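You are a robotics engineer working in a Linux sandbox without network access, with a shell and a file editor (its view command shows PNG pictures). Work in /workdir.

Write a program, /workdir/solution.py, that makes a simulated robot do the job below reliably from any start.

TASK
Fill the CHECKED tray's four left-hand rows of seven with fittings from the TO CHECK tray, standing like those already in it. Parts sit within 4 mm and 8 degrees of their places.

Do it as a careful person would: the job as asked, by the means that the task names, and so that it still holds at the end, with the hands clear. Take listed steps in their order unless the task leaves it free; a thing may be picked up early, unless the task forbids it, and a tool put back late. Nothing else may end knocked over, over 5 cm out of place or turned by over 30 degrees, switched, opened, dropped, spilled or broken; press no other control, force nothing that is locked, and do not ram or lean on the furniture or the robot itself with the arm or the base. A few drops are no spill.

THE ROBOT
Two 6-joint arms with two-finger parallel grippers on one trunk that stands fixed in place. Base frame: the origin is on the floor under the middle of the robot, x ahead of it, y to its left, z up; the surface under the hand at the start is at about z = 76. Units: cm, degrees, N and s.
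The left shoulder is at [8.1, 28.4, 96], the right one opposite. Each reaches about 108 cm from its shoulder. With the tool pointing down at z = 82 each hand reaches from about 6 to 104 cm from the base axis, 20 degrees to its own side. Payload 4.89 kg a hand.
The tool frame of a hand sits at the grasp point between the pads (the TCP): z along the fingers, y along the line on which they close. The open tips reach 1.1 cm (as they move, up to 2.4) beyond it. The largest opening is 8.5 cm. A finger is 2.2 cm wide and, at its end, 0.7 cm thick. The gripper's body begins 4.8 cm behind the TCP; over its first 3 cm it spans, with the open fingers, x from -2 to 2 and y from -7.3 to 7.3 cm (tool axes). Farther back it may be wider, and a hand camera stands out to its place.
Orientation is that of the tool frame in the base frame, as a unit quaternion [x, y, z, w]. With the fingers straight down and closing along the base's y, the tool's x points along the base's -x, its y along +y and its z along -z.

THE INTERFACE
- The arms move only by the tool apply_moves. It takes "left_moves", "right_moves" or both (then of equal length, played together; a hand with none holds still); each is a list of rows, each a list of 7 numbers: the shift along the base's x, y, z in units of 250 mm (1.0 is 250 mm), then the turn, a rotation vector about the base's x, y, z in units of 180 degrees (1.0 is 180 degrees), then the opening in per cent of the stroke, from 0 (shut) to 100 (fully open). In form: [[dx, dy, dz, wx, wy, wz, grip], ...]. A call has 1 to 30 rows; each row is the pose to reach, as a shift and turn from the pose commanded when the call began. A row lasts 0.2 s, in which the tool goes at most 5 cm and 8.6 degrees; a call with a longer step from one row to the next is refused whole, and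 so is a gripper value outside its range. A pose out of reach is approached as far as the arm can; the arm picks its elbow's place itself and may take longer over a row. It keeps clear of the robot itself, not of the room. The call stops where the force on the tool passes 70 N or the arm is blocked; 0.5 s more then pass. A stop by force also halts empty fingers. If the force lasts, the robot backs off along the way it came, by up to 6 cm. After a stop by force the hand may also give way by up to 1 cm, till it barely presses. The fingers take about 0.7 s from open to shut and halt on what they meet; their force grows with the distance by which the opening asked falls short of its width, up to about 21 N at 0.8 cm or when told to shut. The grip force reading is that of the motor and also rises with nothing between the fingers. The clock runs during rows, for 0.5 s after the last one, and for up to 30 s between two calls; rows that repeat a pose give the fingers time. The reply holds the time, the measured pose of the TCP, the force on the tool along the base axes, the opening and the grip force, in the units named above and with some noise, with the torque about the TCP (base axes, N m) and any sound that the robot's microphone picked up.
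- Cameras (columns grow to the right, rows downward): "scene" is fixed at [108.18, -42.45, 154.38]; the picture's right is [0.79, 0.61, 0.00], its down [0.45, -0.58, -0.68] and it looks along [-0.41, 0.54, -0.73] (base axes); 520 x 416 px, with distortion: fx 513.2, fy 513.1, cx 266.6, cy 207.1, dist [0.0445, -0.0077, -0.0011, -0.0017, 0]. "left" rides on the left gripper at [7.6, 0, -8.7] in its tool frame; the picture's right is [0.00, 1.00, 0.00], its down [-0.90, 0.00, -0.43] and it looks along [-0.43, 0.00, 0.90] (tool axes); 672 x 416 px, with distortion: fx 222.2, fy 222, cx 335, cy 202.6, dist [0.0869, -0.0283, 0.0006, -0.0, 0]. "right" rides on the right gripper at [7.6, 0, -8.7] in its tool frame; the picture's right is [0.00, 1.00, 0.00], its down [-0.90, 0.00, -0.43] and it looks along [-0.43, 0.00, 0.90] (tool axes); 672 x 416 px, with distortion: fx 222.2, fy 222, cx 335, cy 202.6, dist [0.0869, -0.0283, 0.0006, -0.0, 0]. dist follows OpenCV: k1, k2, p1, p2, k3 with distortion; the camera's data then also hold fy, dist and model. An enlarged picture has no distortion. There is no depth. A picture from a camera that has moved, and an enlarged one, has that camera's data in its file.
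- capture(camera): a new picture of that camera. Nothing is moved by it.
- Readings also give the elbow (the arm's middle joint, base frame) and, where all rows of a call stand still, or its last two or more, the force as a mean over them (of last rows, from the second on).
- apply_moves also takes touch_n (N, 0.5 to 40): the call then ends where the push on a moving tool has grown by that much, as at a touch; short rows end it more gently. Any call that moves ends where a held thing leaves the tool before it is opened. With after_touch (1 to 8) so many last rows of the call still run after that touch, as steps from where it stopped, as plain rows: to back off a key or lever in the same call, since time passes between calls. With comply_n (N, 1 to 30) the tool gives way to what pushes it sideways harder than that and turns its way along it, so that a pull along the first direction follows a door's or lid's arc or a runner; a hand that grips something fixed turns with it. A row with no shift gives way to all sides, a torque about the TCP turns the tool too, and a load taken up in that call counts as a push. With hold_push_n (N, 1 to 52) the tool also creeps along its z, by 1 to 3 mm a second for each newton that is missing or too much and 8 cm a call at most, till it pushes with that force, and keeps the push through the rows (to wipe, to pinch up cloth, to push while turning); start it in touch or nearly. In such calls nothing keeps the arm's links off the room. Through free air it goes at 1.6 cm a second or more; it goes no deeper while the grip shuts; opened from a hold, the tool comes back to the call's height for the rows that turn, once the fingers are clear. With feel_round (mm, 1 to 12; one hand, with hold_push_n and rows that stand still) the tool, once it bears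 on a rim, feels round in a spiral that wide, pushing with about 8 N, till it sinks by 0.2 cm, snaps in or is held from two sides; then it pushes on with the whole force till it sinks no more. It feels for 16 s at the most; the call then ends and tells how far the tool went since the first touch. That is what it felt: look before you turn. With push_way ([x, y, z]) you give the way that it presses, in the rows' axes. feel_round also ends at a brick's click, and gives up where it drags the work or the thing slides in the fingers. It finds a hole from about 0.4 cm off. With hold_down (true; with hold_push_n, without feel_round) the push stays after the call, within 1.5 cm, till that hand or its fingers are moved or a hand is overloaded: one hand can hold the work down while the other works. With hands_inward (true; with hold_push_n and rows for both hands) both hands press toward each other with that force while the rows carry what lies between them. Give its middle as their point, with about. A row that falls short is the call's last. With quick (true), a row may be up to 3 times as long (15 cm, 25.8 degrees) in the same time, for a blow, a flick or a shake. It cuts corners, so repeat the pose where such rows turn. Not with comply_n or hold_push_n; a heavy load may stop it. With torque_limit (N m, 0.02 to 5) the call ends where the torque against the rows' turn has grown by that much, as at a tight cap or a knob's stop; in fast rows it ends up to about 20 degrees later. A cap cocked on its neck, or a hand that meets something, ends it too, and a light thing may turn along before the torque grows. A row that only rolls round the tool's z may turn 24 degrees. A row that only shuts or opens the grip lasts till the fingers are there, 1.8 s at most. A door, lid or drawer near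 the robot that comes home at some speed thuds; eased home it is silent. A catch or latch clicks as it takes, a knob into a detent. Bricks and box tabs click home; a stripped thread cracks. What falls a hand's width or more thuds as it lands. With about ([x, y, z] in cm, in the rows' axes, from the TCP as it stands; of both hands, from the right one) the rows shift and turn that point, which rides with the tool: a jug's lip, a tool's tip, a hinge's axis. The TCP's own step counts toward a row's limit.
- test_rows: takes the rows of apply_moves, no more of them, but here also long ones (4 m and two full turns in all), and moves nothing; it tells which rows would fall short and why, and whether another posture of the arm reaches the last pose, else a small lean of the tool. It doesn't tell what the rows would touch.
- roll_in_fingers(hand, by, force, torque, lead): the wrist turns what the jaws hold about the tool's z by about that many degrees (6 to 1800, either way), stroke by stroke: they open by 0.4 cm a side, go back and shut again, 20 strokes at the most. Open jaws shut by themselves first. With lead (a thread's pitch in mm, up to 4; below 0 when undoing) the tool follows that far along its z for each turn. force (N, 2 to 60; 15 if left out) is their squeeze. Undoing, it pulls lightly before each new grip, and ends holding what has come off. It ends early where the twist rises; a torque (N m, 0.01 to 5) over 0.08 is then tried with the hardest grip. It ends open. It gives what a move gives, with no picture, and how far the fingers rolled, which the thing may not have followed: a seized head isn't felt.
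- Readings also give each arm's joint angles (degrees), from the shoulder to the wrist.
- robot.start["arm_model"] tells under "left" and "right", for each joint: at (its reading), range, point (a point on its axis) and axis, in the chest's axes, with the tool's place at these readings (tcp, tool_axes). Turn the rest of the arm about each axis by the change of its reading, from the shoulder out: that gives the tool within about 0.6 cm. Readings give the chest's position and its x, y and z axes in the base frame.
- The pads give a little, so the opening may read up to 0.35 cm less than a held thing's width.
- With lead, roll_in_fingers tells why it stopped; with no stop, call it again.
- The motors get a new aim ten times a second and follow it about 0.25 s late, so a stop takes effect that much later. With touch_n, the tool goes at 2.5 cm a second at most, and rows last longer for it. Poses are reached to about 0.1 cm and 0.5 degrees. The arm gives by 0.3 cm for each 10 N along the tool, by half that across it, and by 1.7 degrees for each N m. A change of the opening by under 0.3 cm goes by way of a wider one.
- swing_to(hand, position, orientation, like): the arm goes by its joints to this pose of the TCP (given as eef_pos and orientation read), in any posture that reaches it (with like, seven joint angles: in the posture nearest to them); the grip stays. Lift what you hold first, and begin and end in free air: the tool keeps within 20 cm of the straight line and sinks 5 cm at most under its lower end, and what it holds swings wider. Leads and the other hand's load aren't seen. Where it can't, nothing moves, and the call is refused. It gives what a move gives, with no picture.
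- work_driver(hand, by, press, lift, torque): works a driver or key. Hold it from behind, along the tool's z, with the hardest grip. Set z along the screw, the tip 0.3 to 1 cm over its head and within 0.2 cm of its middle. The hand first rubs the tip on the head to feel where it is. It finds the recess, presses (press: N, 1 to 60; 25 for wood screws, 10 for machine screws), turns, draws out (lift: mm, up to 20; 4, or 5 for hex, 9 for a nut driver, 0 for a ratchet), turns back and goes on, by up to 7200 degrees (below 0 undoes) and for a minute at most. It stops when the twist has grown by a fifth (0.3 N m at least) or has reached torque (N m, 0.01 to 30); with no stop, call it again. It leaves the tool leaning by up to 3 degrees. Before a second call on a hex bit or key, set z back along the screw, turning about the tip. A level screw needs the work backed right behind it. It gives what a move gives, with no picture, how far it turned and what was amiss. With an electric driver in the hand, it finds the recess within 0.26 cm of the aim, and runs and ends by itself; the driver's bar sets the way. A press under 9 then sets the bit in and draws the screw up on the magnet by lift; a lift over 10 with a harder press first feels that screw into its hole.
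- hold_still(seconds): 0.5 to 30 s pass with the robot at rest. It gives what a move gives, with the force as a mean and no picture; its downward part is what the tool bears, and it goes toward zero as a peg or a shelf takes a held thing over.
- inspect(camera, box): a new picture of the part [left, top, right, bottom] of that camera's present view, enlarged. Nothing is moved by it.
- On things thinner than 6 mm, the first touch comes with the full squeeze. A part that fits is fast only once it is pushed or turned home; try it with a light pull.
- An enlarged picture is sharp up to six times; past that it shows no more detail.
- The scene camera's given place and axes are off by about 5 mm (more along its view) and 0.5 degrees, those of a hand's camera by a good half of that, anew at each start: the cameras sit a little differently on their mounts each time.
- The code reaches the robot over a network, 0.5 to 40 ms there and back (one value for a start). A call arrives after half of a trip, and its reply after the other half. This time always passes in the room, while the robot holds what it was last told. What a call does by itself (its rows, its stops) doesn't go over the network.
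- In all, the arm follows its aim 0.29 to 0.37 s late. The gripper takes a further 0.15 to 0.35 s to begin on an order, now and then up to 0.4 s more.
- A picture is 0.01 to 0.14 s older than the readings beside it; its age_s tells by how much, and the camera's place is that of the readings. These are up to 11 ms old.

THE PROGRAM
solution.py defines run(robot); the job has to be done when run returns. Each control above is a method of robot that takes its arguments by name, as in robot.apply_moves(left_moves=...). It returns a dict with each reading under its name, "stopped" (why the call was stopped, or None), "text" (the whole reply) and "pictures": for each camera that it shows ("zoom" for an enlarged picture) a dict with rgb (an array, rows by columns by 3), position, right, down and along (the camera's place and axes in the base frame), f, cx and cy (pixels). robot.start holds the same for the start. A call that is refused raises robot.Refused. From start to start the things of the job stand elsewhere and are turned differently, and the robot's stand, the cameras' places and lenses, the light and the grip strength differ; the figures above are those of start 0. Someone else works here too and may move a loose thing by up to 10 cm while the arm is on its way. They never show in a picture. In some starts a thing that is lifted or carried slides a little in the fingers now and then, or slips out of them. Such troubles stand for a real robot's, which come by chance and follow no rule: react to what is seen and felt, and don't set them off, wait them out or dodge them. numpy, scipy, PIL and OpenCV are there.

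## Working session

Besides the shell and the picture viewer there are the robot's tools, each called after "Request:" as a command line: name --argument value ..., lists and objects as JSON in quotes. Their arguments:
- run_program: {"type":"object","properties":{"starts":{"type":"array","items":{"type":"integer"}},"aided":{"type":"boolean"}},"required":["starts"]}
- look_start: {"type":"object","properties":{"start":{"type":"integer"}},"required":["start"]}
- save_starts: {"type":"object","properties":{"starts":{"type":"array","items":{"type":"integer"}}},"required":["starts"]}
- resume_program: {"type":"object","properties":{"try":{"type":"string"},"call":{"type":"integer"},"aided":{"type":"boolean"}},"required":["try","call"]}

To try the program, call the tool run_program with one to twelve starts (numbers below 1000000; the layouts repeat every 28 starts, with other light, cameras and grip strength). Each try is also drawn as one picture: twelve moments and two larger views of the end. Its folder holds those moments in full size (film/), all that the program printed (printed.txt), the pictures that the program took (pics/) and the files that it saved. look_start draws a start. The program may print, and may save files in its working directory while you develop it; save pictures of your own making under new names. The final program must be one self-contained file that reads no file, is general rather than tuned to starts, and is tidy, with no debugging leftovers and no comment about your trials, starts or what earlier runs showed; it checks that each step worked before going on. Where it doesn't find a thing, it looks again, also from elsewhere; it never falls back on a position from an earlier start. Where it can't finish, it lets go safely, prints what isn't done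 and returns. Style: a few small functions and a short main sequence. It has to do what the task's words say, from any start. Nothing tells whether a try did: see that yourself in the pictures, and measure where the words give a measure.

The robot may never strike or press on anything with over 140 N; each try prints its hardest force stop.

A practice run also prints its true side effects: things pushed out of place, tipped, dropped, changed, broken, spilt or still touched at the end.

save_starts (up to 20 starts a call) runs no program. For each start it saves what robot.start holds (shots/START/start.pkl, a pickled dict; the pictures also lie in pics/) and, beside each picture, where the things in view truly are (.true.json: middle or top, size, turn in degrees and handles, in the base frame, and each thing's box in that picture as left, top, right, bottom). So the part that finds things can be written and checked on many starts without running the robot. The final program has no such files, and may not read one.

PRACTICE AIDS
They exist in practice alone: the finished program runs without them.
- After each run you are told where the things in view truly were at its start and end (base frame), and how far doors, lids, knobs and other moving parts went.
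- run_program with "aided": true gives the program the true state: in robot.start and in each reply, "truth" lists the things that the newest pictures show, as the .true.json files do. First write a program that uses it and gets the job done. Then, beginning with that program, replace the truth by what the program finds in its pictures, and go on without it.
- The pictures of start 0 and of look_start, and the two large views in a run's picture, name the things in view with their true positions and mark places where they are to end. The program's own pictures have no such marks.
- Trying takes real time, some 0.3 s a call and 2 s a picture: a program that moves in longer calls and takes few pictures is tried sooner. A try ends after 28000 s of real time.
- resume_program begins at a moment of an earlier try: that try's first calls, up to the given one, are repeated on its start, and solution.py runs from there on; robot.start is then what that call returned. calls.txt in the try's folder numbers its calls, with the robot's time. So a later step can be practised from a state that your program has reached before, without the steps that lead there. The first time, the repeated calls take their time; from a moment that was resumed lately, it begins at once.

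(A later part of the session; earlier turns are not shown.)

```bash
cd /workdir; cat dev/core.py
```

```text
"""Fill the CHECKED tray's four left-hand rows with fittings from the TO CHECK tray.

Places on the bench are complex numbers x + iy (base frame, cm).
"""
import itertools

import cv2
import numpy as np
from scipy.ndimage import map_coordinates
from scipy.optimize import differential_evolution, least_squares
from scipy.sparse.csgraph import connected_components
from scipy.spatial import KDTree
from scipy.spatial.transform import Rotation

PITCH, PER_ROW, ROWS = 3.68, 7, 12
WANTED = set(itertools.product(range(4), range(PER_ROW)))
BENCH_Z, PLATE_Z, RAIL_Z, TOP_Z = 76.0, 79.4, 82.7, 83.2    # the last: of a fitting in a tray
LENGTH, SPIGOT, NIPPLE = 5.0, 1.2, 1.6          # a fitting; its lower end; its top's width
SHAPE = [(-2.1, -0.9, 0.84), (-0.9, 0.9, 1.42), (0.9, 2.9, 0.78)]   # from, to, radius
HEX_Z = TOP_Z - 2.9         # middle of the hexagon, from which SHAPE counts
LEAN = 35.0                 # the tool leans outward, for reach and a view straight down
HOLD = (0.22, 0.0, 1.56)    # a held fitting's top, in the tool frame
CARRY = 6.3                 # lift that clears the other fittings and the rails
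HIGH = TOP_Z + 16           # free air
WRIST, ASIDE = 24.2, 13.3   # the wrist's middle: behind the TCP; beside the arm's plane
EASY_REACH = 96.0           # from the arm's base axis
NARROW, WIDE = 30, 100      # openings, per cent
CLOSE_UP = [168, 80, 504, 288]
RES = 0.1                   # cm per pixel of a plan view
UP = np.array([0.0, 0.0, 1.0])
TOP_GRASP = Rotation.from_euler("Y", LEAN, degrees=True)    # the tool, from a fitting's downward axis


class Trouble(Exception):
    """A step did not work."""


# ---------------------------------------------------------------- seeing

def xyz(spot, z):
    spot = np.asarray(spot)
    return np.stack(np.broadcast_arrays(spot.real, spot.imag, z), -1)


def flat(point):
    return point[..., 0] + 1j * point[..., 1]


def project(pic, points):
    """Pixel coordinates of points in the base frame."""
    d = (points - pic["position"]) @ pic["axes"]
    x, y = np.moveaxis(d[..., :2] / np.maximum(d[..., 2:], 1e-3), -1, 0)
    k1, k2, p1, p2, k3 = pic.get("dist", np.zeros(5))
    r2 = np.minimum(x * x + y * y, 3.0)
    s = 1 + r2 * (k1 + r2 * (k2 + r2 * k3))
    u = x * s + 2 * p1 * x * y + p2 * (r2 + 2 * x * x)
    v = y * s + 2 * p2 * x * y + p1 * (r2 + 2 * y * y)
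    return pic["f"] * u + pic["cx"], pic.get("fy", pic["f"]) * v + pic["cy"]


def mounted(pic, mount=np.zeros(6)):
    """The picture with its camera's pose corrected by the mount's shift and turn."""
    axes = np.array([pic["right"], pic["down"], pic["along"]]).T
    return dict(pic, position=pic["position"] + axes @ mount[:3],
                axes=axes @ Rotation.from_rotvec(mount[3:]).as_matrix())


def plan_view(pic, z, centre, half, res=RES):
    """The picture as seen straight down on the level z, where it is valid, and its places."""
    n = np.arange(-half, half + res / 2, res)
    spots = centre + n[:, None] + 1j * n
    u, v = np.float32(project(pic, xyz(spots, z)))
    height, width = pic["rgb"].shape[:2]
    valid = (u > 1) & (u < width - 2) & (v > 1) & (v < height - 2)
    return np.float32(cv2.remap(pic["rgb"], u, v, cv2.INTER_CUBIC)), valid, spots


def steep_view(pic, z, margin):
    """Plan view of what the camera sees within 40 degrees of straight down."""
    foot, half = flat(pic["position"]), 0.85 * (pic["position"][2] - z)
    view, valid, spots = plan_view(pic, z, foot, half + margin)
    size = 2 * int(margin / RES) + 1
    valid = cv2.erode(np.uint8(valid), np.ones((size, size), np.uint8)) > 0
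    return view, valid & (abs(spots - foot) < half), spots


def ring_kernel(inner, outer, res=RES):
    n = np.arange(-int(outer / res) - 1, int(outer / res) + 2) * res
    offsets = n[:, None] + 1j * n
    r = abs(offsets)
    ring = np.clip((outer - r) / res + 0.5, 0, 1) * np.clip((r - inner) / res + 0.5, 0, 1)
    return ring / ring.sum(), offsets


def peaks(score, spots, least):
    """Places of the score's local maxima, finer than a pixel."""
    res = abs(spots[1, 0] - spots[0, 0])
    size = 21
    top = (score == cv2.dilate(score, np.ones((size, size), np.uint8))) & (score > least)
    i, j = np.array(np.nonzero(top[1:-1, 1:-1])) + 1

    def shift(before, after):
        return 0.5 * (before - after) / np.minimum(before + after - 2 * score[i, j], -1e-6)

    return spots[i, j] + res * (shift(score[i - 1, j], score[i + 1, j])
                                + 1j * shift(score[i, j - 1], score[i, j + 1]))


def colours_round(pic, spots, z, radius):
    """Sixteen colours on a circle round each spot."""
    circle = spots[:, None] + radius * np.exp(2j * np.pi * np.arange(16) / 16)
    u, v = project(pic, xyz(circle, z))
    return np.stack([map_coordinates(np.float32(pic["rgb"][..., c]), [v, u], order=1)
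                     for c in range(3)], -1)


def warmth(rgb):
    return (rgb[..., 0] - rgb[..., 2]) / (rgb[..., 0] + 10)


def roundness(view, inner, outer, res=RES):
    """How well the edges between two radii run round each pixel (1 at best)."""
    grey = cv2.GaussianBlur(view.mean(-1), (0, 0), 0.7)
    slope = cv2.Sobel(grey, -1, 1, 0) * 1j + cv2.Sobel(grey, -1, 0, 1)
    field = slope ** 2 / (abs(slope) ** 2 + 20 ** 2)
    ring, offsets = ring_kernel(inner, outer, res)
    kernel = ring * np.exp(2j * np.angle(offsets))
    return (cv2.filter2D(np.float32(field.real), -1, kernel.real)
            + cv2.filter2D(np.float32(field.imag), -1, kernel.imag))


def find_circle(pic, guess, rings, within, res):
    """Centre and score of the level circle, with edges in these rings, near the guess."""
    view, _, spots = plan_view(pic, guess[2], flat(guess), within + rings[-1][1] + 0.2, res)
    score = np.mean([roundness(view, *ring, res) for ring in rings], 0)
    best = score[abs(spots - flat(guess)) < within].max()
    return nearest(peaks(score, spots, best - 1e-6), flat(guess), np.inf), best


def find_bores(pic, z):
    """Upright fittings: a dark bore within a closed, bright ring of brass."""
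    view, valid, spots = steep_view(pic, z, 0.7)
    grey = view[..., :2].mean(-1)
    face, _ = ring_kernel(-1, 0.64)
    shape = ring_kernel(0.41, 0.64)[0] - face
    variance = cv2.filter2D(grey ** 2, -1, face) - cv2.filter2D(grey, -1, face) ** 2
    score = 1.2 * cv2.filter2D(grey, -1, shape) / np.sqrt(np.maximum(variance, 0) + 4)
    found = peaks(score * valid, spots, 0.62)
    rim, bore = colours_round(pic, found, z, 0.54), colours_round(pic, found, z, 0.25)
    light = rim[..., :2].mean(-1)
    closed = (light.min(1) - bore[..., :2].mean((1, 2))) / (np.median(light, 1) + 5)
    return found[(closed > 0.15) & (warmth(rim.mean(1) + bore.mean(1)) > 0.06)]


def find_pockets(pic, z):
    """Empty pockets: a round rim with no brass in it."""
    view, valid, spots = steep_view(pic, z, 1.2)
    found = peaks(roundness(view, 0.85, 1.15) * valid, spots, 0.4)
    found = found[warmth(colours_round(pic, found, z, 0.5).mean(1)) < 0.12]
    rims = [find_circle(pic, xyz(spot, z), [(1.06, 1.19)], 0.4, 0.05) for spot in found]
    return np.array([spot for spot, score in rims if spot is not None and score > 0.35], complex)


def merged(spots):
    """One mean place for each group of spots that nearly coincide."""
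    spots = np.asarray(spots, complex)
    count, group = connected_components(abs(spots[:, None] - spots) < 1.0)
    return np.array([spots[group == g].mean() for g in range(count)], complex)


def nearest(spots, spot, within):
    if len(spots) and abs(spots - spot).min() < within:
        return spots[abs(spots - spot).argmin()]
    return None


class Tray:
    """A grid of pockets. A node is (row, counted from the left; place, from the robot)."""

    def __init__(self, marks, is_bore):
        steps = (marks[:, None] - marks).ravel()
        steps = steps[abs(abs(steps) - PITCH) < 0.35]
        self.step = PITCH * np.exp(0.25j * np.angle((steps ** 4).sum()))
        self.origin = marks[np.sum(abs(abs(marks[:, None] - marks) - PITCH) < 0.2, 1).argmax()]
        for _ in range(3):
            index, error = self.index(marks)
            good = abs(error) < 0.6
            k, spots = index[good], marks[good]
            self.step = PITCH * np.exp(1j * np.angle(np.vdot(k - k.mean(), spots)))
            self.origin = np.mean(spots - k * self.step)
        first = max(np.unique(k.real), key=lambda i: np.sum((k.real >= i) & (k.real < i + PER_ROW)))
        rows, counts = np.unique(k.imag, return_counts=True)
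        rows = rows[counts >= min(3, counts.max())]
        self.origin += self.step * (first + 1j * rows.max())
        self.rows, self.last_row = range(ROWS), int(np.ptp(rows))
        self.whole = np.ptp(k.real) >= PER_ROW - 1
        self.full = self.nodes(marks[is_bore])
        self.empty = self.nodes(marks[~is_bore]) - self.full

    def index(self, spots):
        index = np.round((spots - self.origin) / self.step)
        return index, spots - self.origin - index * self.step

    def nodes(self, spots, within=0.5):
        index, error = self.index(spots)
        return {(int(-k.imag), int(k.real)) for k in index[abs(error) < within]
                if 0 <= k.real < PER_ROW and -k.imag in self.rows}

    def spot(self, node):
        return self.origin + self.step * (node[1] - 1j * node[0])

    def centre(self):
        return np.mean([self.spot(node) for node in self.full or WANTED])

    def outside(self, spots):
        """How far outside the rail the spots lie."""
        local = (spots - self.spot((np.mean(self.rows), 3))) * PITCH / self.step
        return np.maximum(abs(local.real) - 3 * PITCH - 4.0, abs(local.imag) - 5.5 * PITCH - 3.25)

    def follow(self, marks):
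        """Shift the grid onto the marks of a new picture."""
        _, error = self.index(marks[self.outside(marks) < 0])
        error = error[abs(error) < 0.9]
        if len(error) >= 3:
            self.origin += np.median(error.real) + 1j * np.median(error.imag)

    def confirm(self, bores, pockets):
        """A new picture must agree with what is known of the tray."""
        full, empty = self.nodes(bores), self.nodes(pockets)
        if len(full & self.full | empty & self.empty) < 3 or full & self.empty or empty & self.full:
            raise Trouble("a tray is not as it was")
        self.follow(np.r_[bores, pockets])


def find_trays(bores, pockets):
    """The trays that these marks make up, the one with the most fittings first."""
    marks = np.r_[bores, pockets]
    is_bore = np.arange(len(marks)) < len(bores)
    count, group = connected_components(abs(abs(marks[:, None] - marks) - PITCH) < 0.35)
    trays = [Tray(marks[group == g], is_bore[group == g]) for g in range(count)
             if np.sum(is_bore[group == g]) >= 4]
    return sorted(trays, key=lambda tray: -len(tray.full))


# ---------------------------------------------------------------- moving

class Hand:
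    """One arm with its gripper and camera. Every move starts from the measured pose."""

    def __init__(self, robot, side):
        self.robot, self.side = robot, side
        self.sign = 1 if side == "left" else -1
        self.base = complex(*robot.start["arm_model"][side]["point"][0][:2])
        self.grip, self.holding, self.grasp = WIDE, False, TOP_GRASP
        self.taken_at, self.lost = None, None      # the last: the ends of the way it fell on
        self.calibrated, self.mount = False, np.zeros(6)
        self.top, self.hold = TOP_Z, np.array(HOLD)
        self.read(robot.start)
        camera = mounted(robot.start["pictures"][side])
        self.camera_at = self.turn.inv().apply(camera["position"] - self.at)

    def read(self, reply):
        """Take in a reply; true unless its call was stopped or fell short."""
        self.at = np.array(reply[self.side + "_eef_pos"])
        self.turn = Rotation.from_quat(reply[self.side + "_orientation"])
        self.width = reply[self.side + "_gripper_width"]
        if self.holding and (self.width < 0.8 or "left the tool" in str(reply["stopped"])):
            self.holding, self.lost = False, (self.taken_at, flat(self.at))
            raise Trouble("a fitting slipped out of the fingers")
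        return not reply.get("stopped") and "out of reach" not in reply.get("text", "")

    def call(self, control, **arguments):
        try:
            return self.read(control(**arguments))
        except self.robot.Refused as refusal:
            raise Trouble(f"a move was refused: {refusal}") from None

    def way(self, spot):
        """The way the tool leans: outward, and off the line that the wrist cannot roll to."""
        return np.exp(1j * (np.angle(spot - self.base) - np.radians(10) * self.sign))

    def turned(self, spot, lean=LEAN, roll=180):
        """The tool leaning toward a spot; a roll of 180 puts the camera on top."""
        angles = [np.angle(self.way(spot), deg=True), 180 - lean, -self.sign * roll]
        return Rotation.from_euler("ZYZ", angles, degrees=True)

    def over(self, spot, lift):
        """The pose that holds a fitting upright over the spot, lift higher than in a tray."""
        turn = self.turned(spot)
        return xyz(spot, self.top + lift) - turn.apply(self.hold), turn

    def reaches(self, at, turn):
        """Whether the arm gets there without stretching fully or rolling past its wrist's stop."""
        wrist = flat(at - WRIST * turn.apply(UP)) - self.base
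        plane = wrist * np.exp(1j * self.sign * ASIDE / abs(wrist))
        return 35 < abs(wrist) < 89 and abs(np.angle(flat(turn.apply([1, 0, 0])) / plane)) > 0.26

    def shifted(self, shift):
        return self.at + shift, self.turn

    def move(self, *poses, grip=None, step=4.0, rest=1, **options):
        """Go through the poses in straight lines; true if nothing stopped the tool."""
        self.grip = self.grip if grip is None else grip
        self.holding &= self.grip == 0
        rows, at, turn = [], self.at, self.turn
        for goal, goal_turn in poses or [(at, turn)]:
            swing = (goal_turn * turn.inv()).as_rotvec()
            count = int(max(np.linalg.norm(goal - at) / step, np.linalg.norm(swing) / 0.14)) + 1
            for part in np.arange(1, count + 1) / count:
                total = Rotation.from_rotvec(part * swing) * turn * self.turn.inv()
                rows.append([*(at + part * (goal - at) - self.at) / 25,
                             *total.as_rotvec() / np.pi, self.grip])
            at, turn = goal, goal_turn
        rows = np.array(rows + rows[-1:] * rest).tolist()
        return self.call(self.robot.apply_moves, **{self.side + "_moves": rows}, **options)

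    def go(self, *poses, **options):
        if not self.move(*poses, **options):
            raise Trouble("the arm did not get where it was sent")

    def centre_on(self, pose, within):
        for _ in range(5):
            if abs(flat(pose[0] - self.at)) < within and abs(pose[0][2] - self.at[2]) < 0.12:
                return
            self.go(pose)
< truncated lines 327-463 >
..., CARRY)[0][2] - hand.at[2]
    hand.go(hand.shifted(1.6 * UP), hand.shifted(rise * UP), step=1.6, rest=0)


def held_foot(hand, pic):
    """How far the held fitting's lower end, seen down its bore, is from where it should be."""
    due = hand.at + hand.turn.apply(hand.hold)
    top, score = find_circle(pic, due, [(0.38, 0.45), (0.62, 0.7)], 1.0, 0.025)
    if top is None or score < 0.4:
        return 0
    hand.hold[1] = hand.turn.inv().apply(xyz(top, due[2]) - hand.at)[1]
    foot, score = find_circle(pic, xyz(top, due[2] - LENGTH), [(0.37, 0.45)], 0.4, 0.03)
    foot = top if foot is None or score < 0.5 else foot
    return foot - flat(hand.at + hand.turn.apply(hand.hold))


def sinks_in(hand, spot):
    """Lower the fitting until it touches; true if it went down into the pocket."""
    hand.centre_on(hand.over(spot, SPIGOT + 0.6), 0.06)
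    hand.move(hand.over(spot, -0.3), step=0.3, rest=0, touch_n=4)
    return hand.at[2] < hand.over(spot, 0.8)[0][2]


def place(hand, tray, node):
    """Seat the held fitting, feeling for the pocket if need be; true if it is in."""
    inner, outer = (r * np.exp(2j * np.pi * np.arange(n) / n) for r, n in ((0.14, 6), (0.28, 11)))
    for offsets in ([0, 0, *inner], [0, *inner * 1j, *outer]):
        pic = hand.close_up(tray.spot(node))
        bores, pockets = hand.marks(pic)
        tray.confirm(bores, pockets)
        spot = tray.spot(node)
        pocket = nearest(pockets, spot, 0.3)
        spot = (spot if pocket is None else (spot + pocket) / 2) - held_foot(hand, pic)
        hand.go(hand.over(spot, CARRY))
        hand.go(hand.over(spot, SPIGOT + 0.6), step=0.5, touch_n=5)
        seated = any(sinks_in(hand, spot + offset) for offset in offsets)
        if seated:
            hand.go(grip=NARROW, rest=0)
            tray.full.add(node)
            tray.empty.discard(node)
        lift(hand)
        if seated:
            return True
    return False


def take(hand, source, target, hole):
    """Pick a fitting that is near the hole and within easy reach; first any that is astray."""
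    tray, nodes = (target, target.full - WANTED) if target.full - WANTED else (source, source.full)
    node = min(nodes, key=lambda n: max(abs(tray.spot(n) - hand.base), EASY_REACH)
               + 0.3 * abs(tray.spot(n) - target.spot(hole)))
    bores, pockets = hand.marks(hand.close_up(tray.spot(node)))
    tray.confirm(bores, pockets)
    pick(hand, nearest(bores, tray.spot(node), 0.5))
    tray.full.remove(node)
    tray.empty.add(node)
    lift(hand)


def fill(hand, source, target):
    for hole in sorted(WANTED - target.full, key=lambda node: (node[0], -node[1])):
        if not hand.holding:
            take(hand, source, target, hole)
        if not place(hand, target, hole):
            set_down(hand, source, target)
            raise Trouble("a fitting would not go in")


# ---------------------------------------------------------------- a fitting that fell

def standing(source, target):
    """The places in both trays where a fitting stands, or may stand."""
    unseen = set(itertools.product(source.rows, range(PER_ROW))) - source.empty
    return np.array([*map(source.spot, unseen), *map(target.spot, target.full)])


def covers(eyes, rays, middles, axes, grow=0.0):
    """For each ray and each pose of a fitting: whether the fitting is in the ray's way."""
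    slant = rays @ axes.T
    across = np.maximum(1 - slant ** 2, 1e-4)
    miss = (np.cross(eyes, rays) @ axes.T + rays @ np.cross(middles, axes).T) ** 2 / across
    depth = rays @ middles.T - np.sum(rays * eyes, 1, keepdims=True)
    along = (eyes @ axes.T - np.sum(middles * axes, 1) + slant * depth) / across
    hit = np.zeros(slant.shape, bool)
    for start, end, radius in SHAPE:
        beyond = np.maximum(abs(along - (start + end) / 2) - (end - start) / 2 - grow, 0)
        hit |= beyond ** 2 * across < ((radius + grow) ** 2 - miss) * (slant ** 2 + 1e-6)
    return hit


def loose_brass(pic, spot, source, target):
    """Rays round the spot: 1 for brass where no fitting stands, -1 for no brass, 0 for unknown.

    Unknown are the gripper, glare, and the cardboard behind the trays.
    """
    view, known, spots = plan_view(pic, PLATE_Z, spot, 13, 0.2)
    rays = xyz(spots, PLATE_Z) - pic["position"]
    on_bench = spots + flat(rays) * (BENCH_Z - PLATE_Z) / rays[..., 2]
    rays /= np.linalg.norm(rays, axis=-1, keepdims=True)
    right, down, along = np.moveaxis(rays @ pic["axes"], -1, 0)
    known &= (down < 0.1 * along) | ((down < 0.55 * along) & (abs(right) < 0.3 * along))
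    known &= (view.max(-1) > 45) & (view.min(-1) < 240)
    known &= ((np.minimum(source.outside(spots), target.outside(spots)) < -1)
              | (((on_bench - target.origin) / target.step).real < PER_ROW - 0.4))
    others = xyz(standing(source, target), HEX_Z) - pic["position"]
    known[known] = ~covers(0 * rays[known], rays[known], others, 0 * others + UP, 0.12).any(1)
    return rays, np.clip((warmth(view) - 0.2) / 0.08, -1, 1) * known, spots


def fit_stray(pics, spot, source, target):
    """Middle and upward axis of a fitting whose outline explains the loose brass, or None."""
    origin, parts = xyz(spot, PLATE_Z), []
    for pic in pics:
        rays, signs, spots = loose_brass(pic, spot, source, target)
        use = (abs(spots - spot) < 6.5) & (signs != 0)
        parts.append((0 * rays[use] + pic["position"] - origin, rays[use], signs[use]))
    eyes, rays, signs = (np.float32(np.concatenate(part)) for part in zip(*parts))

    def misfit(poses):
        middles, axes = np.float32(poses[:3].T), np.float32(poses[3:].T)
        return -signs @ covers(eyes, rays, middles, axes / np.linalg.norm(axes, axis=1)[:, None])

    def search(middle, axis, shift, swing):
        guess, spread = np.r_[middle, axis], np.repeat([shift, swing], 3)
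        fit = differential_evolution(misfit, np.c_[guess - spread, guess + spread], maxiter=45, tol=0,
                                     popsize=10, polish=False, vectorized=True, updating="deferred")
        return -fit.fun, fit.x[:3], fit.x[3:] / np.linalg.norm(fit.x[3:])

    _, middle, axis = search(1.5 * UP, 0 * UP, 4.0, 1.0)
    score, middle, axis = max((search(middle, way * axis, 0.7, 0.4) for way in (1, -1)),
                              key=lambda fit: fit[0])
    return (origin + middle, axis) if score > max(100, 0.4 * np.sum(signs > 0)) else None


def stray_views(hand, spot):
    return [hand.view(spot + aside * hand.way(spot), 19, short)
            for aside, short in ((0, 0), (10j, 8), (0, 16), (-10j, 8), (0, 6))]


def find_stray(hand, source, target):
    """Middle and axis of the lost fitting, or None if it has fallen into a pocket."""
    start, end = hand.lost
    queue = [*np.linspace(start, end, int(abs(end - start) / 12 + 1.7)),
             *((start + end) / 2 + 18 * 1j ** np.arange(4))]
    visited = []
    while queue and len(visited) < 14:
        visited.append(spot := queue.pop(0))
        pics = stray_views(hand, spot)
        bores = merged(np.concatenate([find_bores(pic, hand.top) for pic in pics]))
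        source.follow(bores)
        target.follow(bores)
        if source.nodes(bores, 0.3) & source.empty or target.nodes(bores, 0.3) - target.full:
            return None
        _, signs, spots = zip(*[loose_brass(pic, spot, source, target) for pic in pics])
        brass = cv2.GaussianBlur(np.maximum(signs, 0).mean(0), (0, 0), 6)
        seed = spots[0].flat[brass.argmax()]
        if brass.max() < 0.04:
            continue
        if nearest(np.array(visited), seed, 3) is None:
            queue.insert(0, seed)
        elif abs(seed - spot) < 3 and (stray := fit_stray(pics, seed, source, target)):
            hand.lost = flat(stray[0]), flat(stray[0])
            return stray
    raise Trouble("a dropped fitting was not found")


def gripper_points(width, opening):
    """Points, in the tool frame, of the gripper shutting to that width; and its tips' reach."""
    tip, shut, y = 2.4 - 1.3 * (opening / 8.5) ** 2, width / 2, opening / 2
    boxes = [(-1.1, 1.1, shut, y + 0.8, tip - 1.5, tip), (-1.1, 1.1, y, y + 1.3, tip - 4, tip - 1.5),
             (-1.5, 1.5, y, y + 3, -4.8, tip - 4), (-2, 2, 0, 7, -7.8, -4.8),
             (-4, 4, 0, 4, -16, -7.8), (5, 10, 0, 2.4, -12, -7.7)]
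    half = np.concatenate([np.mgrid[a:b:5j, c:d:4j, e:f:4j].reshape(3, -1).T
                           for a, b, c, d, e, f in boxes])
    return np.r_[half, half * [1, -1, 1]], tip


def clearance(points, source, target):
    """The least room between these points and the rails and fittings; -1 in plate or bench."""
    spots, z = flat(points), points[:, 2]
    gap = KDTree(xyz(standing(source, target), 0)).query(xyz(spots, 0))[0]
    outside = np.minimum(source.outside(spots), target.outside(spots))
    if np.any(z < np.where(outside < 0, PLATE_Z, BENCH_Z)):
        return -1
    things = (gap - 0.8, z - TOP_Z), (gap - 1.45, z - HEX_Z - 1), (abs(outside) - 0.3, z - RAIL_Z)
    return np.max(things, axis=1).min()


def grasps():
    """Ways to grip a fitting: where along it, how wide, how firm, and how the tool is turned."""
    for pitch in range(-130, 131, 10):
        grasp = Rotation.from_euler("Y", pitch, degrees=True)
        stands = 2 if abs(pitch) <= 40 else 1
        yield 0.0, 2.8, stands, grasp
        if abs(pitch) <= 90:
            yield 2.3, NIPPLE, 0.7 * stands, grasp
    for skew in np.radians(range(15, 360, 15)):
        width = max(2.8, LENGTH * abs(np.sin(skew)) + NIPPLE * abs(np.cos(skew)))
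        yield 0.4, width, 0.3 + 0.5 * np.sin(skew) ** 8, Rotation.from_euler("YZ", [np.pi / 2, skew])


def plan_grasp(hand, middle, axis, source, target):
    """The firmest and roomiest way to grip a stray; chance varies it from try to try."""
    spins = (Rotation.align_vectors([-axis], [UP])[0]
             * Rotation.from_rotvec(np.radians(np.arange(0, 360, 12))[:, None] * UP))
    best, plan = 0, None
    for (along, width, firm, grasp), spare, aside, depth in itertools.product(
            grasps(), (1.0, 0.6, 0.35), (0, -0.7, 0.7), (0.8, 0.4, 0.1)):
        firm *= (1 - 0.5 * abs(aside)) * min(1, 0.4 + depth) * np.random.uniform(0.85, 1)
        if firm * (spare + 0.15) < best:
            continue
        points, tip = gripper_points(width, width + 2 * spare)
        turns = spins * grasp
        for turn in turns[turns.apply(UP)[:, 2] < -0.6]:
            at = middle + along * axis + turn.apply([aside, 0, depth - tip])
            if hand.reaches(at, turn):
                room = min(spare, clearance(at + turn.apply(points), source, target))
                score = firm * (room + 0.15) * (1 - turn.apply([0, 1, 0])[2] ** 2)
                if score > best:
                    best, plan = score, (at, turn, grasp, width + 2 * spare)
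    if plan is None:
        raise Trouble("a dropped fitting lies where the fingers cannot get at it")
    return plan


def free_bench(hand, source, target):
    """A place before the trays that the arm reaches with any lean."""
    spots = np.array([tray.spot((row, -3.6)) for tray in (source, target) for row in tray.rows])
    spots = spots[np.minimum(source.outside(spots), target.outside(spots)) > 9]
    return spots[abs(abs(spots - hand.base) - 66).argmin()]


def set_down(hand, source, target):
    """Put the held fitting on the free bench: upright if the grasp allows, else lying."""
    spot = free_bench(hand, source, target)
    turns = [hand.turned(spot, lean, roll) * hand.grasp
             for lean in (0, 90, -90) for roll in (180, 0, 90, 270)]
    turn = next(turn for turn in turns if turn.apply(UP)[2] < -0.75
                and (flat(turn.apply(UP)) / hand.way(spot)).real > -0.01
                and hand.reaches(xyz(spot, BENCH_Z), turn))
    hand.swing(spot, turn)
    hand.go((xyz(spot, BENCH_Z + 10), turn))
    if hand.move((xyz(spot, BENCH_Z + 2), turn), step=0.3, rest=0, touch_n=3):
        raise Trouble("there is no bench to put a fitting on")
    hand.go(grip=min(WIDE, (hand.width + 1.5) / 0.085))
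    hand.lost = spot, spot
    hand.retreat()


def grab(hand, at, turn, grasp, opening):
    near = at - 3 * turn.apply(UP)
    hand.swing(flat(near), turn)
    hand.go((xyz(flat(near), TOP_Z + 9), turn), grip=opening / 0.085)
    hand.go((near, turn), step=0.5, touch_n=5)
    hand.centre_on((near, turn), 0.1)
    hand.move((at, turn), step=0.3, touch_n=4)
    hand.shut_on(grasp, NIPPLE - 0.3, opening)
    hand.move(hand.shifted(3 * UP), step=0.4, rest=0, touch_n=12)


def fetch(hand, source, target):
    """One step toward holding the lost fitting like one from a tray."""
    if hand.holding:
        return set_down(hand, source, target)
    stray = find_stray(hand, source, target)
    if stray is None:
        hand.lost = None
    elif stray[1][2] > 0.9 and stray[0][2] < BENCH_Z + 2.5:
        spot, level = flat(stray[0]), BENCH_Z + LENGTH - TOP_Z
        pick(hand, nearest(find_bores(hand.close_up(spot), hand.top + level), spot, 1.0), level)
        hand.lost = None
        lift(hand)
    else:
        grab(hand, *plan_grasp(hand, *stray, source, target))


def recover(hand, source, target):
    """Get the lost fitting back into the fingers or a pocket; true if that worked."""
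    failures = 0
    for _ in range(16):
        try:
            fetch(hand, source, target)
        except Trouble as trouble:
            print("recovering:", trouble)
            failures += 1
            hand.retreat()
        if hand.lost is None or (failures >= 6 and not hand.holding):
            break
    return hand.lost is None


# ---------------------------------------------------------------- the job

def first_hints(robot):
    """Where to look: at the fittings that the hands see already, then along the bench."""
    pics = [mounted(robot.start["pictures"][side]) for side in ("left", "right")]
    bores = np.concatenate([find_bores(pic, TOP_Z) for pic in pics])
    seen = [np.median(bores.real) + 1j * np.median(bores.imag)] if len(bores) else []
    return seen + [x + 1j * y for x in (72, 88) for y in (20, 0, -20)]


def run(robot):
    hand, other = Hand(robot, "left"), Hand(robot, "right")
    hints, trays = first_hints(robot), None
    other.park()
    for _ in range(20):
        try:
            if not hand.calibrated:
                calibrate(hand, hints[0])
            if hand.lost is not None and not recover(hand, *trays):
                print("not recovered")
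                hand.lost = None
            trays = survey(hand, hints)
            hints = [tray.centre() for tray in trays[::-1]] + hints
            if WANTED <= trays[1].full:
                break
            limit = max(EASY_REACH, reach_needed(other, *trays) + 1)
            if reach_needed(hand, *trays) > limit and not hand.holding:
                hand.park()
                hand, other = other, hand
            else:
                fill(hand, *trays)
        except Trouble as trouble:
            print(trouble)
            hand.retreat()
    hand.park()
```

```bash
cd /workdir; cat dev/tail_log.py; echo ------; cat dev/tail_drop.py; echo ------; cat dev/sum.py; echo -----; cat dev/ed.py; echo ----; cat dev/t6.py; echo ----; cat dev/t7.py; echo ---; cat dev/load.py; ls runs | tail -20
```

```text
# ================================================================ development logging
import pickle as _pickle
_clock = [0.0]
def log(*a):
    with open("log.txt", "a") as f:
        print("%6.1f" % _clock[0], *[np.round(v, 2) if isinstance(v, (float, complex, np.ndarray)) else v for v in a], file=f)
def print_(*a):
    log("PRINT", *a)
def _wrap(owner, name, before=None, after=None):
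    old = globals()[name] if owner is None else getattr(owner, name)
    def new(*a, **k):
        if before: before(*a, **k)
        try:
            r = old(*a, **k)
        except Exception as e:
            if not getattr(e, "logged", 0):
                e.logged = 1
                log("TROUBLE in", name, repr(e)[:300])
            raise
        if after: after(r, *a, **k)
        return r
    if owner is None: globals()[name] = new
    else: setattr(owner, name, new)
def _read(h, reply):
    h.reply = reply
    _clock[0] = reply["clock"]
    s = reply.get("stopped")
    if s and "changed by as much" not in s: log("STOP", s[:90], np.array(reply[h.side + "_eef_pos"]), reply[h.side + "_gripper_width"])
    if "out of reach" in reply.get("text", ""): log("SHORT", [l for l in reply["text"].split("\n") if "reach" in l])
    for l in reply.get("text", "").split("\n"):
        if "sound" in l or "hear" in l: log("SOUND", l)
_wrap(Hand, "read", _read)
_wrap(Hand, "go"); _wrap(Tray, "confirm", after=lambda r, t, b, p: log("  confirm", len(t.nodes(b) & t.full)))
_wrap(Hand, "swing", after=lambda r, h, s, t: log("  swung", h.side, h.at, h.reply[h.side + "_joint angles"]))
_wrap(None, "calibrate", after=lambda r, h, s: log("calib", h.side, h.mount[:3], np.degrees(h.mount[3:]), h.top))
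_wrap(None, "survey", after=lambda r, h, s: log("survey", h.side, [(np.round(t.spot((k, 0)), 2), round(float(np.angle(t.step, deg=True)), 1), len(t.full), len(t.empty)) for t, k in zip(r, (r[0].last_row, 0))], "holes", len(WANTED - r[1].full)))
_wrap(None, "pick", after=lambda r, h, s, *a: log("  grip", s, h.width, h.reply[h.side + "_grasp_force"]))
_wrap(None, "held_foot", after=lambda r, h, p: log("  foot", complex(r / h.way(flat(h.at))), float(h.hold[1]), h.width))
_wrap(None, "sinks_in", after=lambda r, h, s: log("  in", complex((flat(h.at - h.over(s, 0)[0])) / h.way(s)), float(h.at[2] - h.over(s, 0)[0][2]), bool(r)))
_wrap(None, "place", before=lambda h, t, n: log("place", n))
_wrap(None, "take")
_wrap(None, "fetch", before=lambda h, *t: log("FETCH", np.array(h.lost)))
_wrap(None, "fit_stray", after=lambda r, p, s, *t: log("STRAY", _n[0], s, *(r or [None])))
_wrap(None, "plan_grasp", after=lambda r, h, *t: log("GRASP", r[0], r[1].apply(UP), np.round(np.degrees(r[2].as_rotvec())), r[3], float(clearance(r[0] + r[1].apply(gripper_points(r[3], r[3])[0]), *t[2:]))))
_wrap(Hand, "shut_on", before=lambda h, g, a, b: b > 2 and log("GRASP at", h.at, h.width), after=lambda r, h, g, a, b: b > 2 and log("GRASP shut", h.width))
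_wrap(None, "recover", after=lambda r, *a: log("RECOVERED" if r else "GAVE UP"))
_wrap(None, "set_down", after=lambda r, h, *t: log("GRASP down", h.lost[0]))
_wrap(None, "find_stray", after=lambda r, h, *t: r is None and log("STRAY in a pocket"))
_n = [0]
def _save(r, h, spot):
    _n[0] += 1
    _pickle.dump(dict(pics=r, spot=spot, top=h.top, side=h.side, base=h.base, trays=[t.__dict__ for t in _trays[0]]), open("stray%d.pkl" % _n[0], "wb"))
_trays = [None]
_wrap(None, "survey", after=lambda r, h, s: _trays.__setitem__(0, r))
_wrap(None, "stray_views", after=_save)
------


# forced drops, for practising the recovery
_rng = np.random.default_rng()
_close_up = Hand.close_up
_carry = [0]
def close_up(self, spot):
    if self.holding and self.lost is None:
        _carry[0] += 1
        if _carry[0] in DROP_AT:
            apply = self.robot.apply_moves
            class R:
                def __getattr__(s, k): return getattr(robot, k)
                def apply_moves(s, **k):
                    rows = k[self.side + "_moves"]
                    cut = int(_rng.integers(0, max(1, len(rows) - 3)))
                    log("DROP at row", cut, "of", len(rows))
                    for r in rows[cut:]: r[6] = 28
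                    reply = dict(apply(**k))
                    reply["stopped"] = "the held thing left the tool (forced)"
                    return reply
            robot, self.robot = self.robot, R()
            try:
                return _close_up(self, spot)
            finally:
                self.robot = robot
    return _close_up(self, spot)
Hand.close_up = close_up
DROP_AT = {2, 5, 8, 11}
------
import sys,glob,re
for d in sorted(glob.glob(f'runs/{sys.argv[1]}_start*'),key=lambda d:int(d.split('start')[1])):
    L=[l for l in open(d+'/log.txt').read().split('\n') if l]
    S=[l for l in L if l[7:].startswith('survey')]
    print('==',d,'ins',sum(l[7:].startswith('  in') for l in L),'places',sum(l[7:].startswith('place') for l in L),'surveys',len(S),S[-1][14:19] if S else '',S[-1][-8:] if S else '',L[-1][:6])
    c=0
    for l in L:
        t=l[7:];w=t.split()
        if t.startswith('  grip'): c+=1;g=float(l[:6])
        odd=False
        if t.startswith('  foot'): odd=abs(complex(w[1]))>.2 or abs(float(w[3])-1.58)>.08 or complex(w[1])==0
        if t.startswith('  in'): odd=.12<abs(float(w[2]))<1.05 or float(w[2])>1.25
        if odd or re.match('RECOV|GAVE|STOP|TROUBLE|SHORT|SOUND|PRINT|STRAY|GRASP|DROP',t): print('  c',c,'+%.1f'%(float(l[:6])-g) if c else '',t[:150].replace('; the commanded pose is now the measured one',''))
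-----
class Ed:
    def __init__(s,f='dev/core.py'): s.f=f;s.s=open(f).read()
    def rep(s,a,b):
        assert s.s.count(a)==1,(s.s.count(a),a)
        s.s=s.s.replace(a,b)
    def cut(s,a,b,new):
        i=s.s.index(a);j=s.s.index(b,i) if b else len(s.s);s.s=s.s[:i]+new+s.s[j:]
    def save(s): open(s.f,'w').write(s.s)
----
import sys;sys.path.insert(0,'dev')
from t5 import *
rows=[]
for arg in sys.argv[1:]:
    run,n=arg.split(':');d,T=loadstray(f'runs/{run}/stray{n}.pkl')
    _,signs,spots=zip(*[loose_brass(p,d['spot'],*T) for p in d['pics']])
    brass=cv2.GaussianBlur(np.maximum(signs,0).mean(0),(0,0),6);seed=spots[0].flat[brass.argmax()]
    pose=fit_stray(d['pics'],seed,*T);print(arg,np.round(seed,1),round(brass.max(),3),pose and (np.round(pose[0],1),np.round(pose[1],2)))
    a,b=draw(d,T,seed,pose,6);rows+=a+b[:1]+b[1:2]+b[3:4]
sheet(rows,8,s=0.95)
----
import sys,warnings;sys.path.insert(0,'dev')
from t5 import *
for arg in sys.argv[1:]:
    run,n=arg.split(':');d,T=loadstray(f'runs/{run}/stray{n}.pkl')
    h=Hand.__new__(Hand);h.base=d['base'];h.sign=1 if d['side']=='left' else -1
    _,signs,spots=zip(*[loose_brass(p,d['spot'],*T) for p in d['pics']])
    brass=cv2.GaussianBlur(np.maximum(signs,0).mean(0),(0,0),6);seed=spots[0].flat[brass.argmax()]
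    for k in range(2):
        t=time.time();pose=fit_stray(d['pics'],seed,*T);print(arg,np.round(seed,1),round(brass.max(),3),pose and (np.round(pose[0],1),np.round(pose[1],2)),round(time.time()-t,1))
    if pose:
        try:
            t=time.time();r=plan_grasp(h,*pose,*T);print('    ',np.round(r[0],1),np.round(r[1].apply(UP),2),np.round(np.degrees(r[2].as_rotvec())),round(r[3],1),round(clearance(r[0]+r[1].apply(gripper_points(r[3],r[3])[0]),*T),2),round(time.time()-t,1))
        except Trouble as e: print('    ',e)
---
import json,glob,cv2,numpy as np,os
def load(f):
    f=f.replace('.png','.json');d={k:(np.array(v) if isinstance(v,list) else v) for k,v in json.load(open(f)).items()}
    d['rgb']=cv2.imread(f.replace('.json','.png'))[...,::-1].copy();d['name']=os.path.basename(f);return d
def pics(run,kind='zoom'):
    fs=[f for f in glob.glob(f'{run}/pics/*_{kind}.png')]
    return [load(f) for f in sorted(fs,key=lambda f:int(os.path.basename(f).split('_')[0]))]
def sheet(ims,n,name='view/a.png',s=1):
    ims=list(ims)+[np.zeros_like(ims[0])]*(-len(ims)%n)
    im=np.vstack([np.hstack(ims[i:i+n]) for i in range(0,len(ims),n)])
    if s!=1: im=cv2.resize(im,None,fx=s,fy=s,interpolation=cv2.INTER_AREA if s<1 else cv2.INTER_CUBIC)
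    cv2.imwrite(name,np.clip(im,0,255).astype(np.uint8)[...,::-1])
011_start20
011_start3
011_start4
011_start5
011_start6
011_start7
011_start8
011_start9
012_start6
013_start12
013_start15
013_start2
013_start9
014_start2
014_start20
014_start7
015_start13
015_start2
015_start20
015_start7
```

```bash
cd /workdir; sed -n 320,470p dev/core.py; cat dev/t5.py
```

```text
    def centre_on(self, pose, within):
        for _ in range(5):
            if abs(flat(pose[0] - self.at)) < within and abs(pose[0][2] - self.at[2]) < 0.12:
                return
            self.go(pose)

    def shut_on(self, grasp, least, most):
        opening = self.grip
        self.go(grip=0, rest=0)
        if not least < self.width < most:
            self.go(grip=opening, rest=0)
            raise Trouble("the fingers missed a fitting")
        self.holding, self.grasp = True, grasp
        self.taken_at = flat(self.at + self.turn.apply(self.hold))

    def rise(self, z=HIGH):
        if self.at[2] < z - 1:
            self.move(self.shifted((z - self.at[2]) * UP), step=2.0)

    def swing(self, spot, turn):
        """Up into free air, then by the joints to any orientation, over the spot or short of it."""
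        self.rise()
        wrist = spot - WRIST * flat(turn.apply(UP)) - self.base
        spot -= wrist * max(0, 1 - 80 / abs(wrist))
        self.call(self.robot.swing_to, hand=self.side, position=xyz(spot, HIGH + 3).tolist(),
                  orientation=turn.as_quat().tolist(), like=self.robot.start[self.side + "_joint angles"])

    def retreat(self):
        """Clear of the work, and turned as for work."""
        self.swing(flat(self.at), self.turned(flat(self.at)))

    def park(self):
        """Back to the arm's own side of the bench, fingers down."""
        spot = self.base + 46
        self.swing(spot, self.turned(spot, 0, 0))
        self.calibrated = False

    def look(self, box=None):
        if box is None:
            pic = self.robot.capture(camera=self.side)["pictures"][self.side]
        else:
            pic = self.robot.inspect(camera=self.side, box=box)["pictures"]["zoom"]
        return mounted(pic, self.mount)

    def view(self, spot, height, short=6.0, lean=LEAN, roll=180):
        """A picture from that high over the fittings, and that short of the spot."""
        away = np.clip(abs(spot - self.base) - short, 48, 74 + 0.6 * lean)
        foot = self.base + away * (spot - self.base) / abs(spot - self.base)
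        turn = self.turned(foot, lean, roll)
        self.go((xyz(foot, self.top + height) - turn.apply(self.camera_at), turn),
                grip=0 if self.holding else WIDE, rest=2)
        return self.look()

    def close_up(self, spot):
        """A picture from carrying height, with the spot just ahead of the fingers."""
        at, turn = self.over(spot, CARRY)
        self.go((at - xyz(4 * self.way(spot), 0), turn), grip=0 if self.holding else NARROW, rest=2)
        return self.look(CLOSE_UP)

    def marks(self, pic):
        return find_bores(pic, self.top), find_pockets(pic, self.top + PLATE_Z - TOP_Z)


# ---------------------------------------------------------------- finding the work

def calibrate(hand, spot):
    """Find how the camera sits on its mount, from views that must agree on the fittings."""
    hand.mount = np.zeros(6)
    views = [(24, 12, 5, 10), (22, 8, 12, 70), (24, 6, 20, 130), (26, 10), (18, 2)]
    pics = [hand.view(spot, *view) for view in views]
    seen = [find_bores(pic, hand.top) for pic in pics]
    if min(map(len, seen)) < 6:
        raise Trouble("too few fittings in sight")
    rays = [(xyz(s, hand.top) - pic["position"]) @ pic["axes"] for s, pic in zip(seen, pics)]
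    spots = np.concatenate(seen)
    _, group = connected_components(abs(spots[:, None] - spots) < 1.2)
    size = np.bincount(group)

    def misfit(guess):
        hits = []
        for pic, ray in zip(pics, rays):
            camera = mounted(pic, guess[:6])
            way = ray @ camera["axes"].T
            reach = (TOP_Z + guess[6] - camera["position"][2]) / way[:, 2]
            hits.append(flat(camera["position"]) + reach * flat(way))
        hits = np.concatenate(hits)
        means = (np.bincount(group, hits.real) + 1j * np.bincount(group, hits.imag)) / size
        error = (hits - means[group]) / 0.03
        return np.r_[error.real, error.imag, guess / [0.3, 0.3, 0.3, 0.006, 0.006, 0.006, 0.2]]

    fit = least_squares(misfit, np.zeros(7), loss="cauchy")
    if np.median(abs(fit.fun)) > 0.8 or np.sum(size == len(views)) < 4:
        raise Trouble("the views do not agree")
    hand.mount, hand.top, hand.calibrated = fit.x[:6], TOP_Z + fit.x[6], True


def survey(hand, hints):
    """Look down on both trays; gives the TO CHECK tray and the emptier, CHECKED one."""
    hand.rise(TOP_Z + 12)
    queue, visited, bores, pockets = list(hints), [], [], []
    while queue and len(visited) < 12:
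        visited.append(queue.pop(0))
        new_bores, new_pockets = hand.marks(hand.view(visited[-1], 26))
        bores, pockets = np.r_[bores, new_bores], np.r_[pockets, new_pockets]
        trays = find_trays(merged(bores), merged(pockets))[:2]
        wishes = [tray.centre() for tray in trays]
        if len(trays) == 1:
            wishes += [wishes[0] - 28j, wishes[0] + 28j]
        if len(trays) == 2:
            source, target = trays
            wishes += [target.spot(node) for node in sorted(WANTED - target.full - target.empty)]
            wishes += [target.spot((0, 3)), source.spot((source.last_row, 3))]
            wishes += [t.centre() + far for t in trays if not t.whole for far in (-12, 12)]
        wishes = [wish for wish in wishes if nearest(np.array(visited), wish, 6) is None]
        if len(trays) == 2 and not wishes and source.whole and target.whole:
            source.rows = range(source.last_row + 1 - ROWS, source.last_row + 1)
            return source, target
        queue = wishes[:1] + queue
    raise Trouble("the two trays were not found")


def reach_needed(hand, source, target):
    holes = WANTED - target.full
    fittings = sorted(abs(source.spot(node) - hand.base) for node in source.full)
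    return max(fittings[:len(holes)] + [abs(target.spot(node) - hand.base) for node in holes])


# ---------------------------------------------------------------- one fitting

def pick(hand, spot, level=0.0):
    """Grip the top of the fitting that stands there, level higher than in a tray."""
    if spot is None:
        raise Trouble("a fitting is not where it was")
    hand.go(hand.over(spot, CARRY - 2), hand.over(spot, level + 2.2))
    hand.centre_on(hand.over(spot, level + 2.2), 0.25)
    hand.go(hand.over(spot, level), step=0.5, touch_n=5)
    hand.centre_on(hand.over(spot, level), 0.1)
    hand.shut_on(TOP_GRASP, NIPPLE - 0.25, NIPPLE + 0.25)


def lift(hand):
    rise = hand.over(flat(hand.at), CARRY)[0][2] - hand.at[2]
    hand.go(hand.shifted(1.6 * UP), hand.shifted(rise * UP), step=1.6, rest=0)


def held_foot(hand, pic):
    """How far the held fitting's lower end, seen down its bore, is from where it should be."""
    due = hand.at + hand.turn.apply(hand.hold)
    top, score = find_circle(pic, due, [(0.38, 0.45), (0.62, 0.7)], 1.0, 0.025)
    if top is None or score < 0.4:
import sys,pickle,time;sys.path.insert(0,'dev')
from load import *
from core import *
def loadstray(f):
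    d=pickle.load(open(f,'rb'));T=[]
    for t in d['trays']:
        x=Tray.__new__(Tray);x.__dict__.update(t);T.append(x)
    return d,T
def draw(d,T,spot,pose=None,half=8):
    ims=[];ev=[]
    for p in d['pics']:
        rays,s,spots=loose_brass(p,spot,*T)
        v,_,sp=plan_view(p,PLATE_Z,spot,half,0.06);v=np.clip(v,0,255)
        if pose is not None:
            r=(xyz(sp,PLATE_Z)-p['position']).reshape(-1,3);r/=np.linalg.norm(r,axis=1,keepdims=True)
            m=covers(0*r,r,(pose[0]-p['position'])[None],pose[1][None]).reshape(sp.shape).astype(np.uint8)
            v[(cv2.dilate(m,np.ones((3,3)))-m)>0]=(255,0,0)
        k=int((13-half)/.2);s=s[k:len(s)-k,k:len(s)-k]
        e=cv2.resize(np.float32(s),v.shape[:2],interpolation=cv2.INTER_NEAREST)[...,None].repeat(3,-1)*127+128
        ims.append(v[::-1,::-1]);ev.append(e[::-1,::-1])
    return ims,ev
if __name__=='__main__':
    d,T=loadstray('runs/013_start9/stray2.pkl');spot=79+24j
    t=time.time();pose=fit_stray(d['pics'],spot,*T);print(pose,time.time()-t)
    a,b=draw(d,T,spot,pose);sheet(a+b,5)
```

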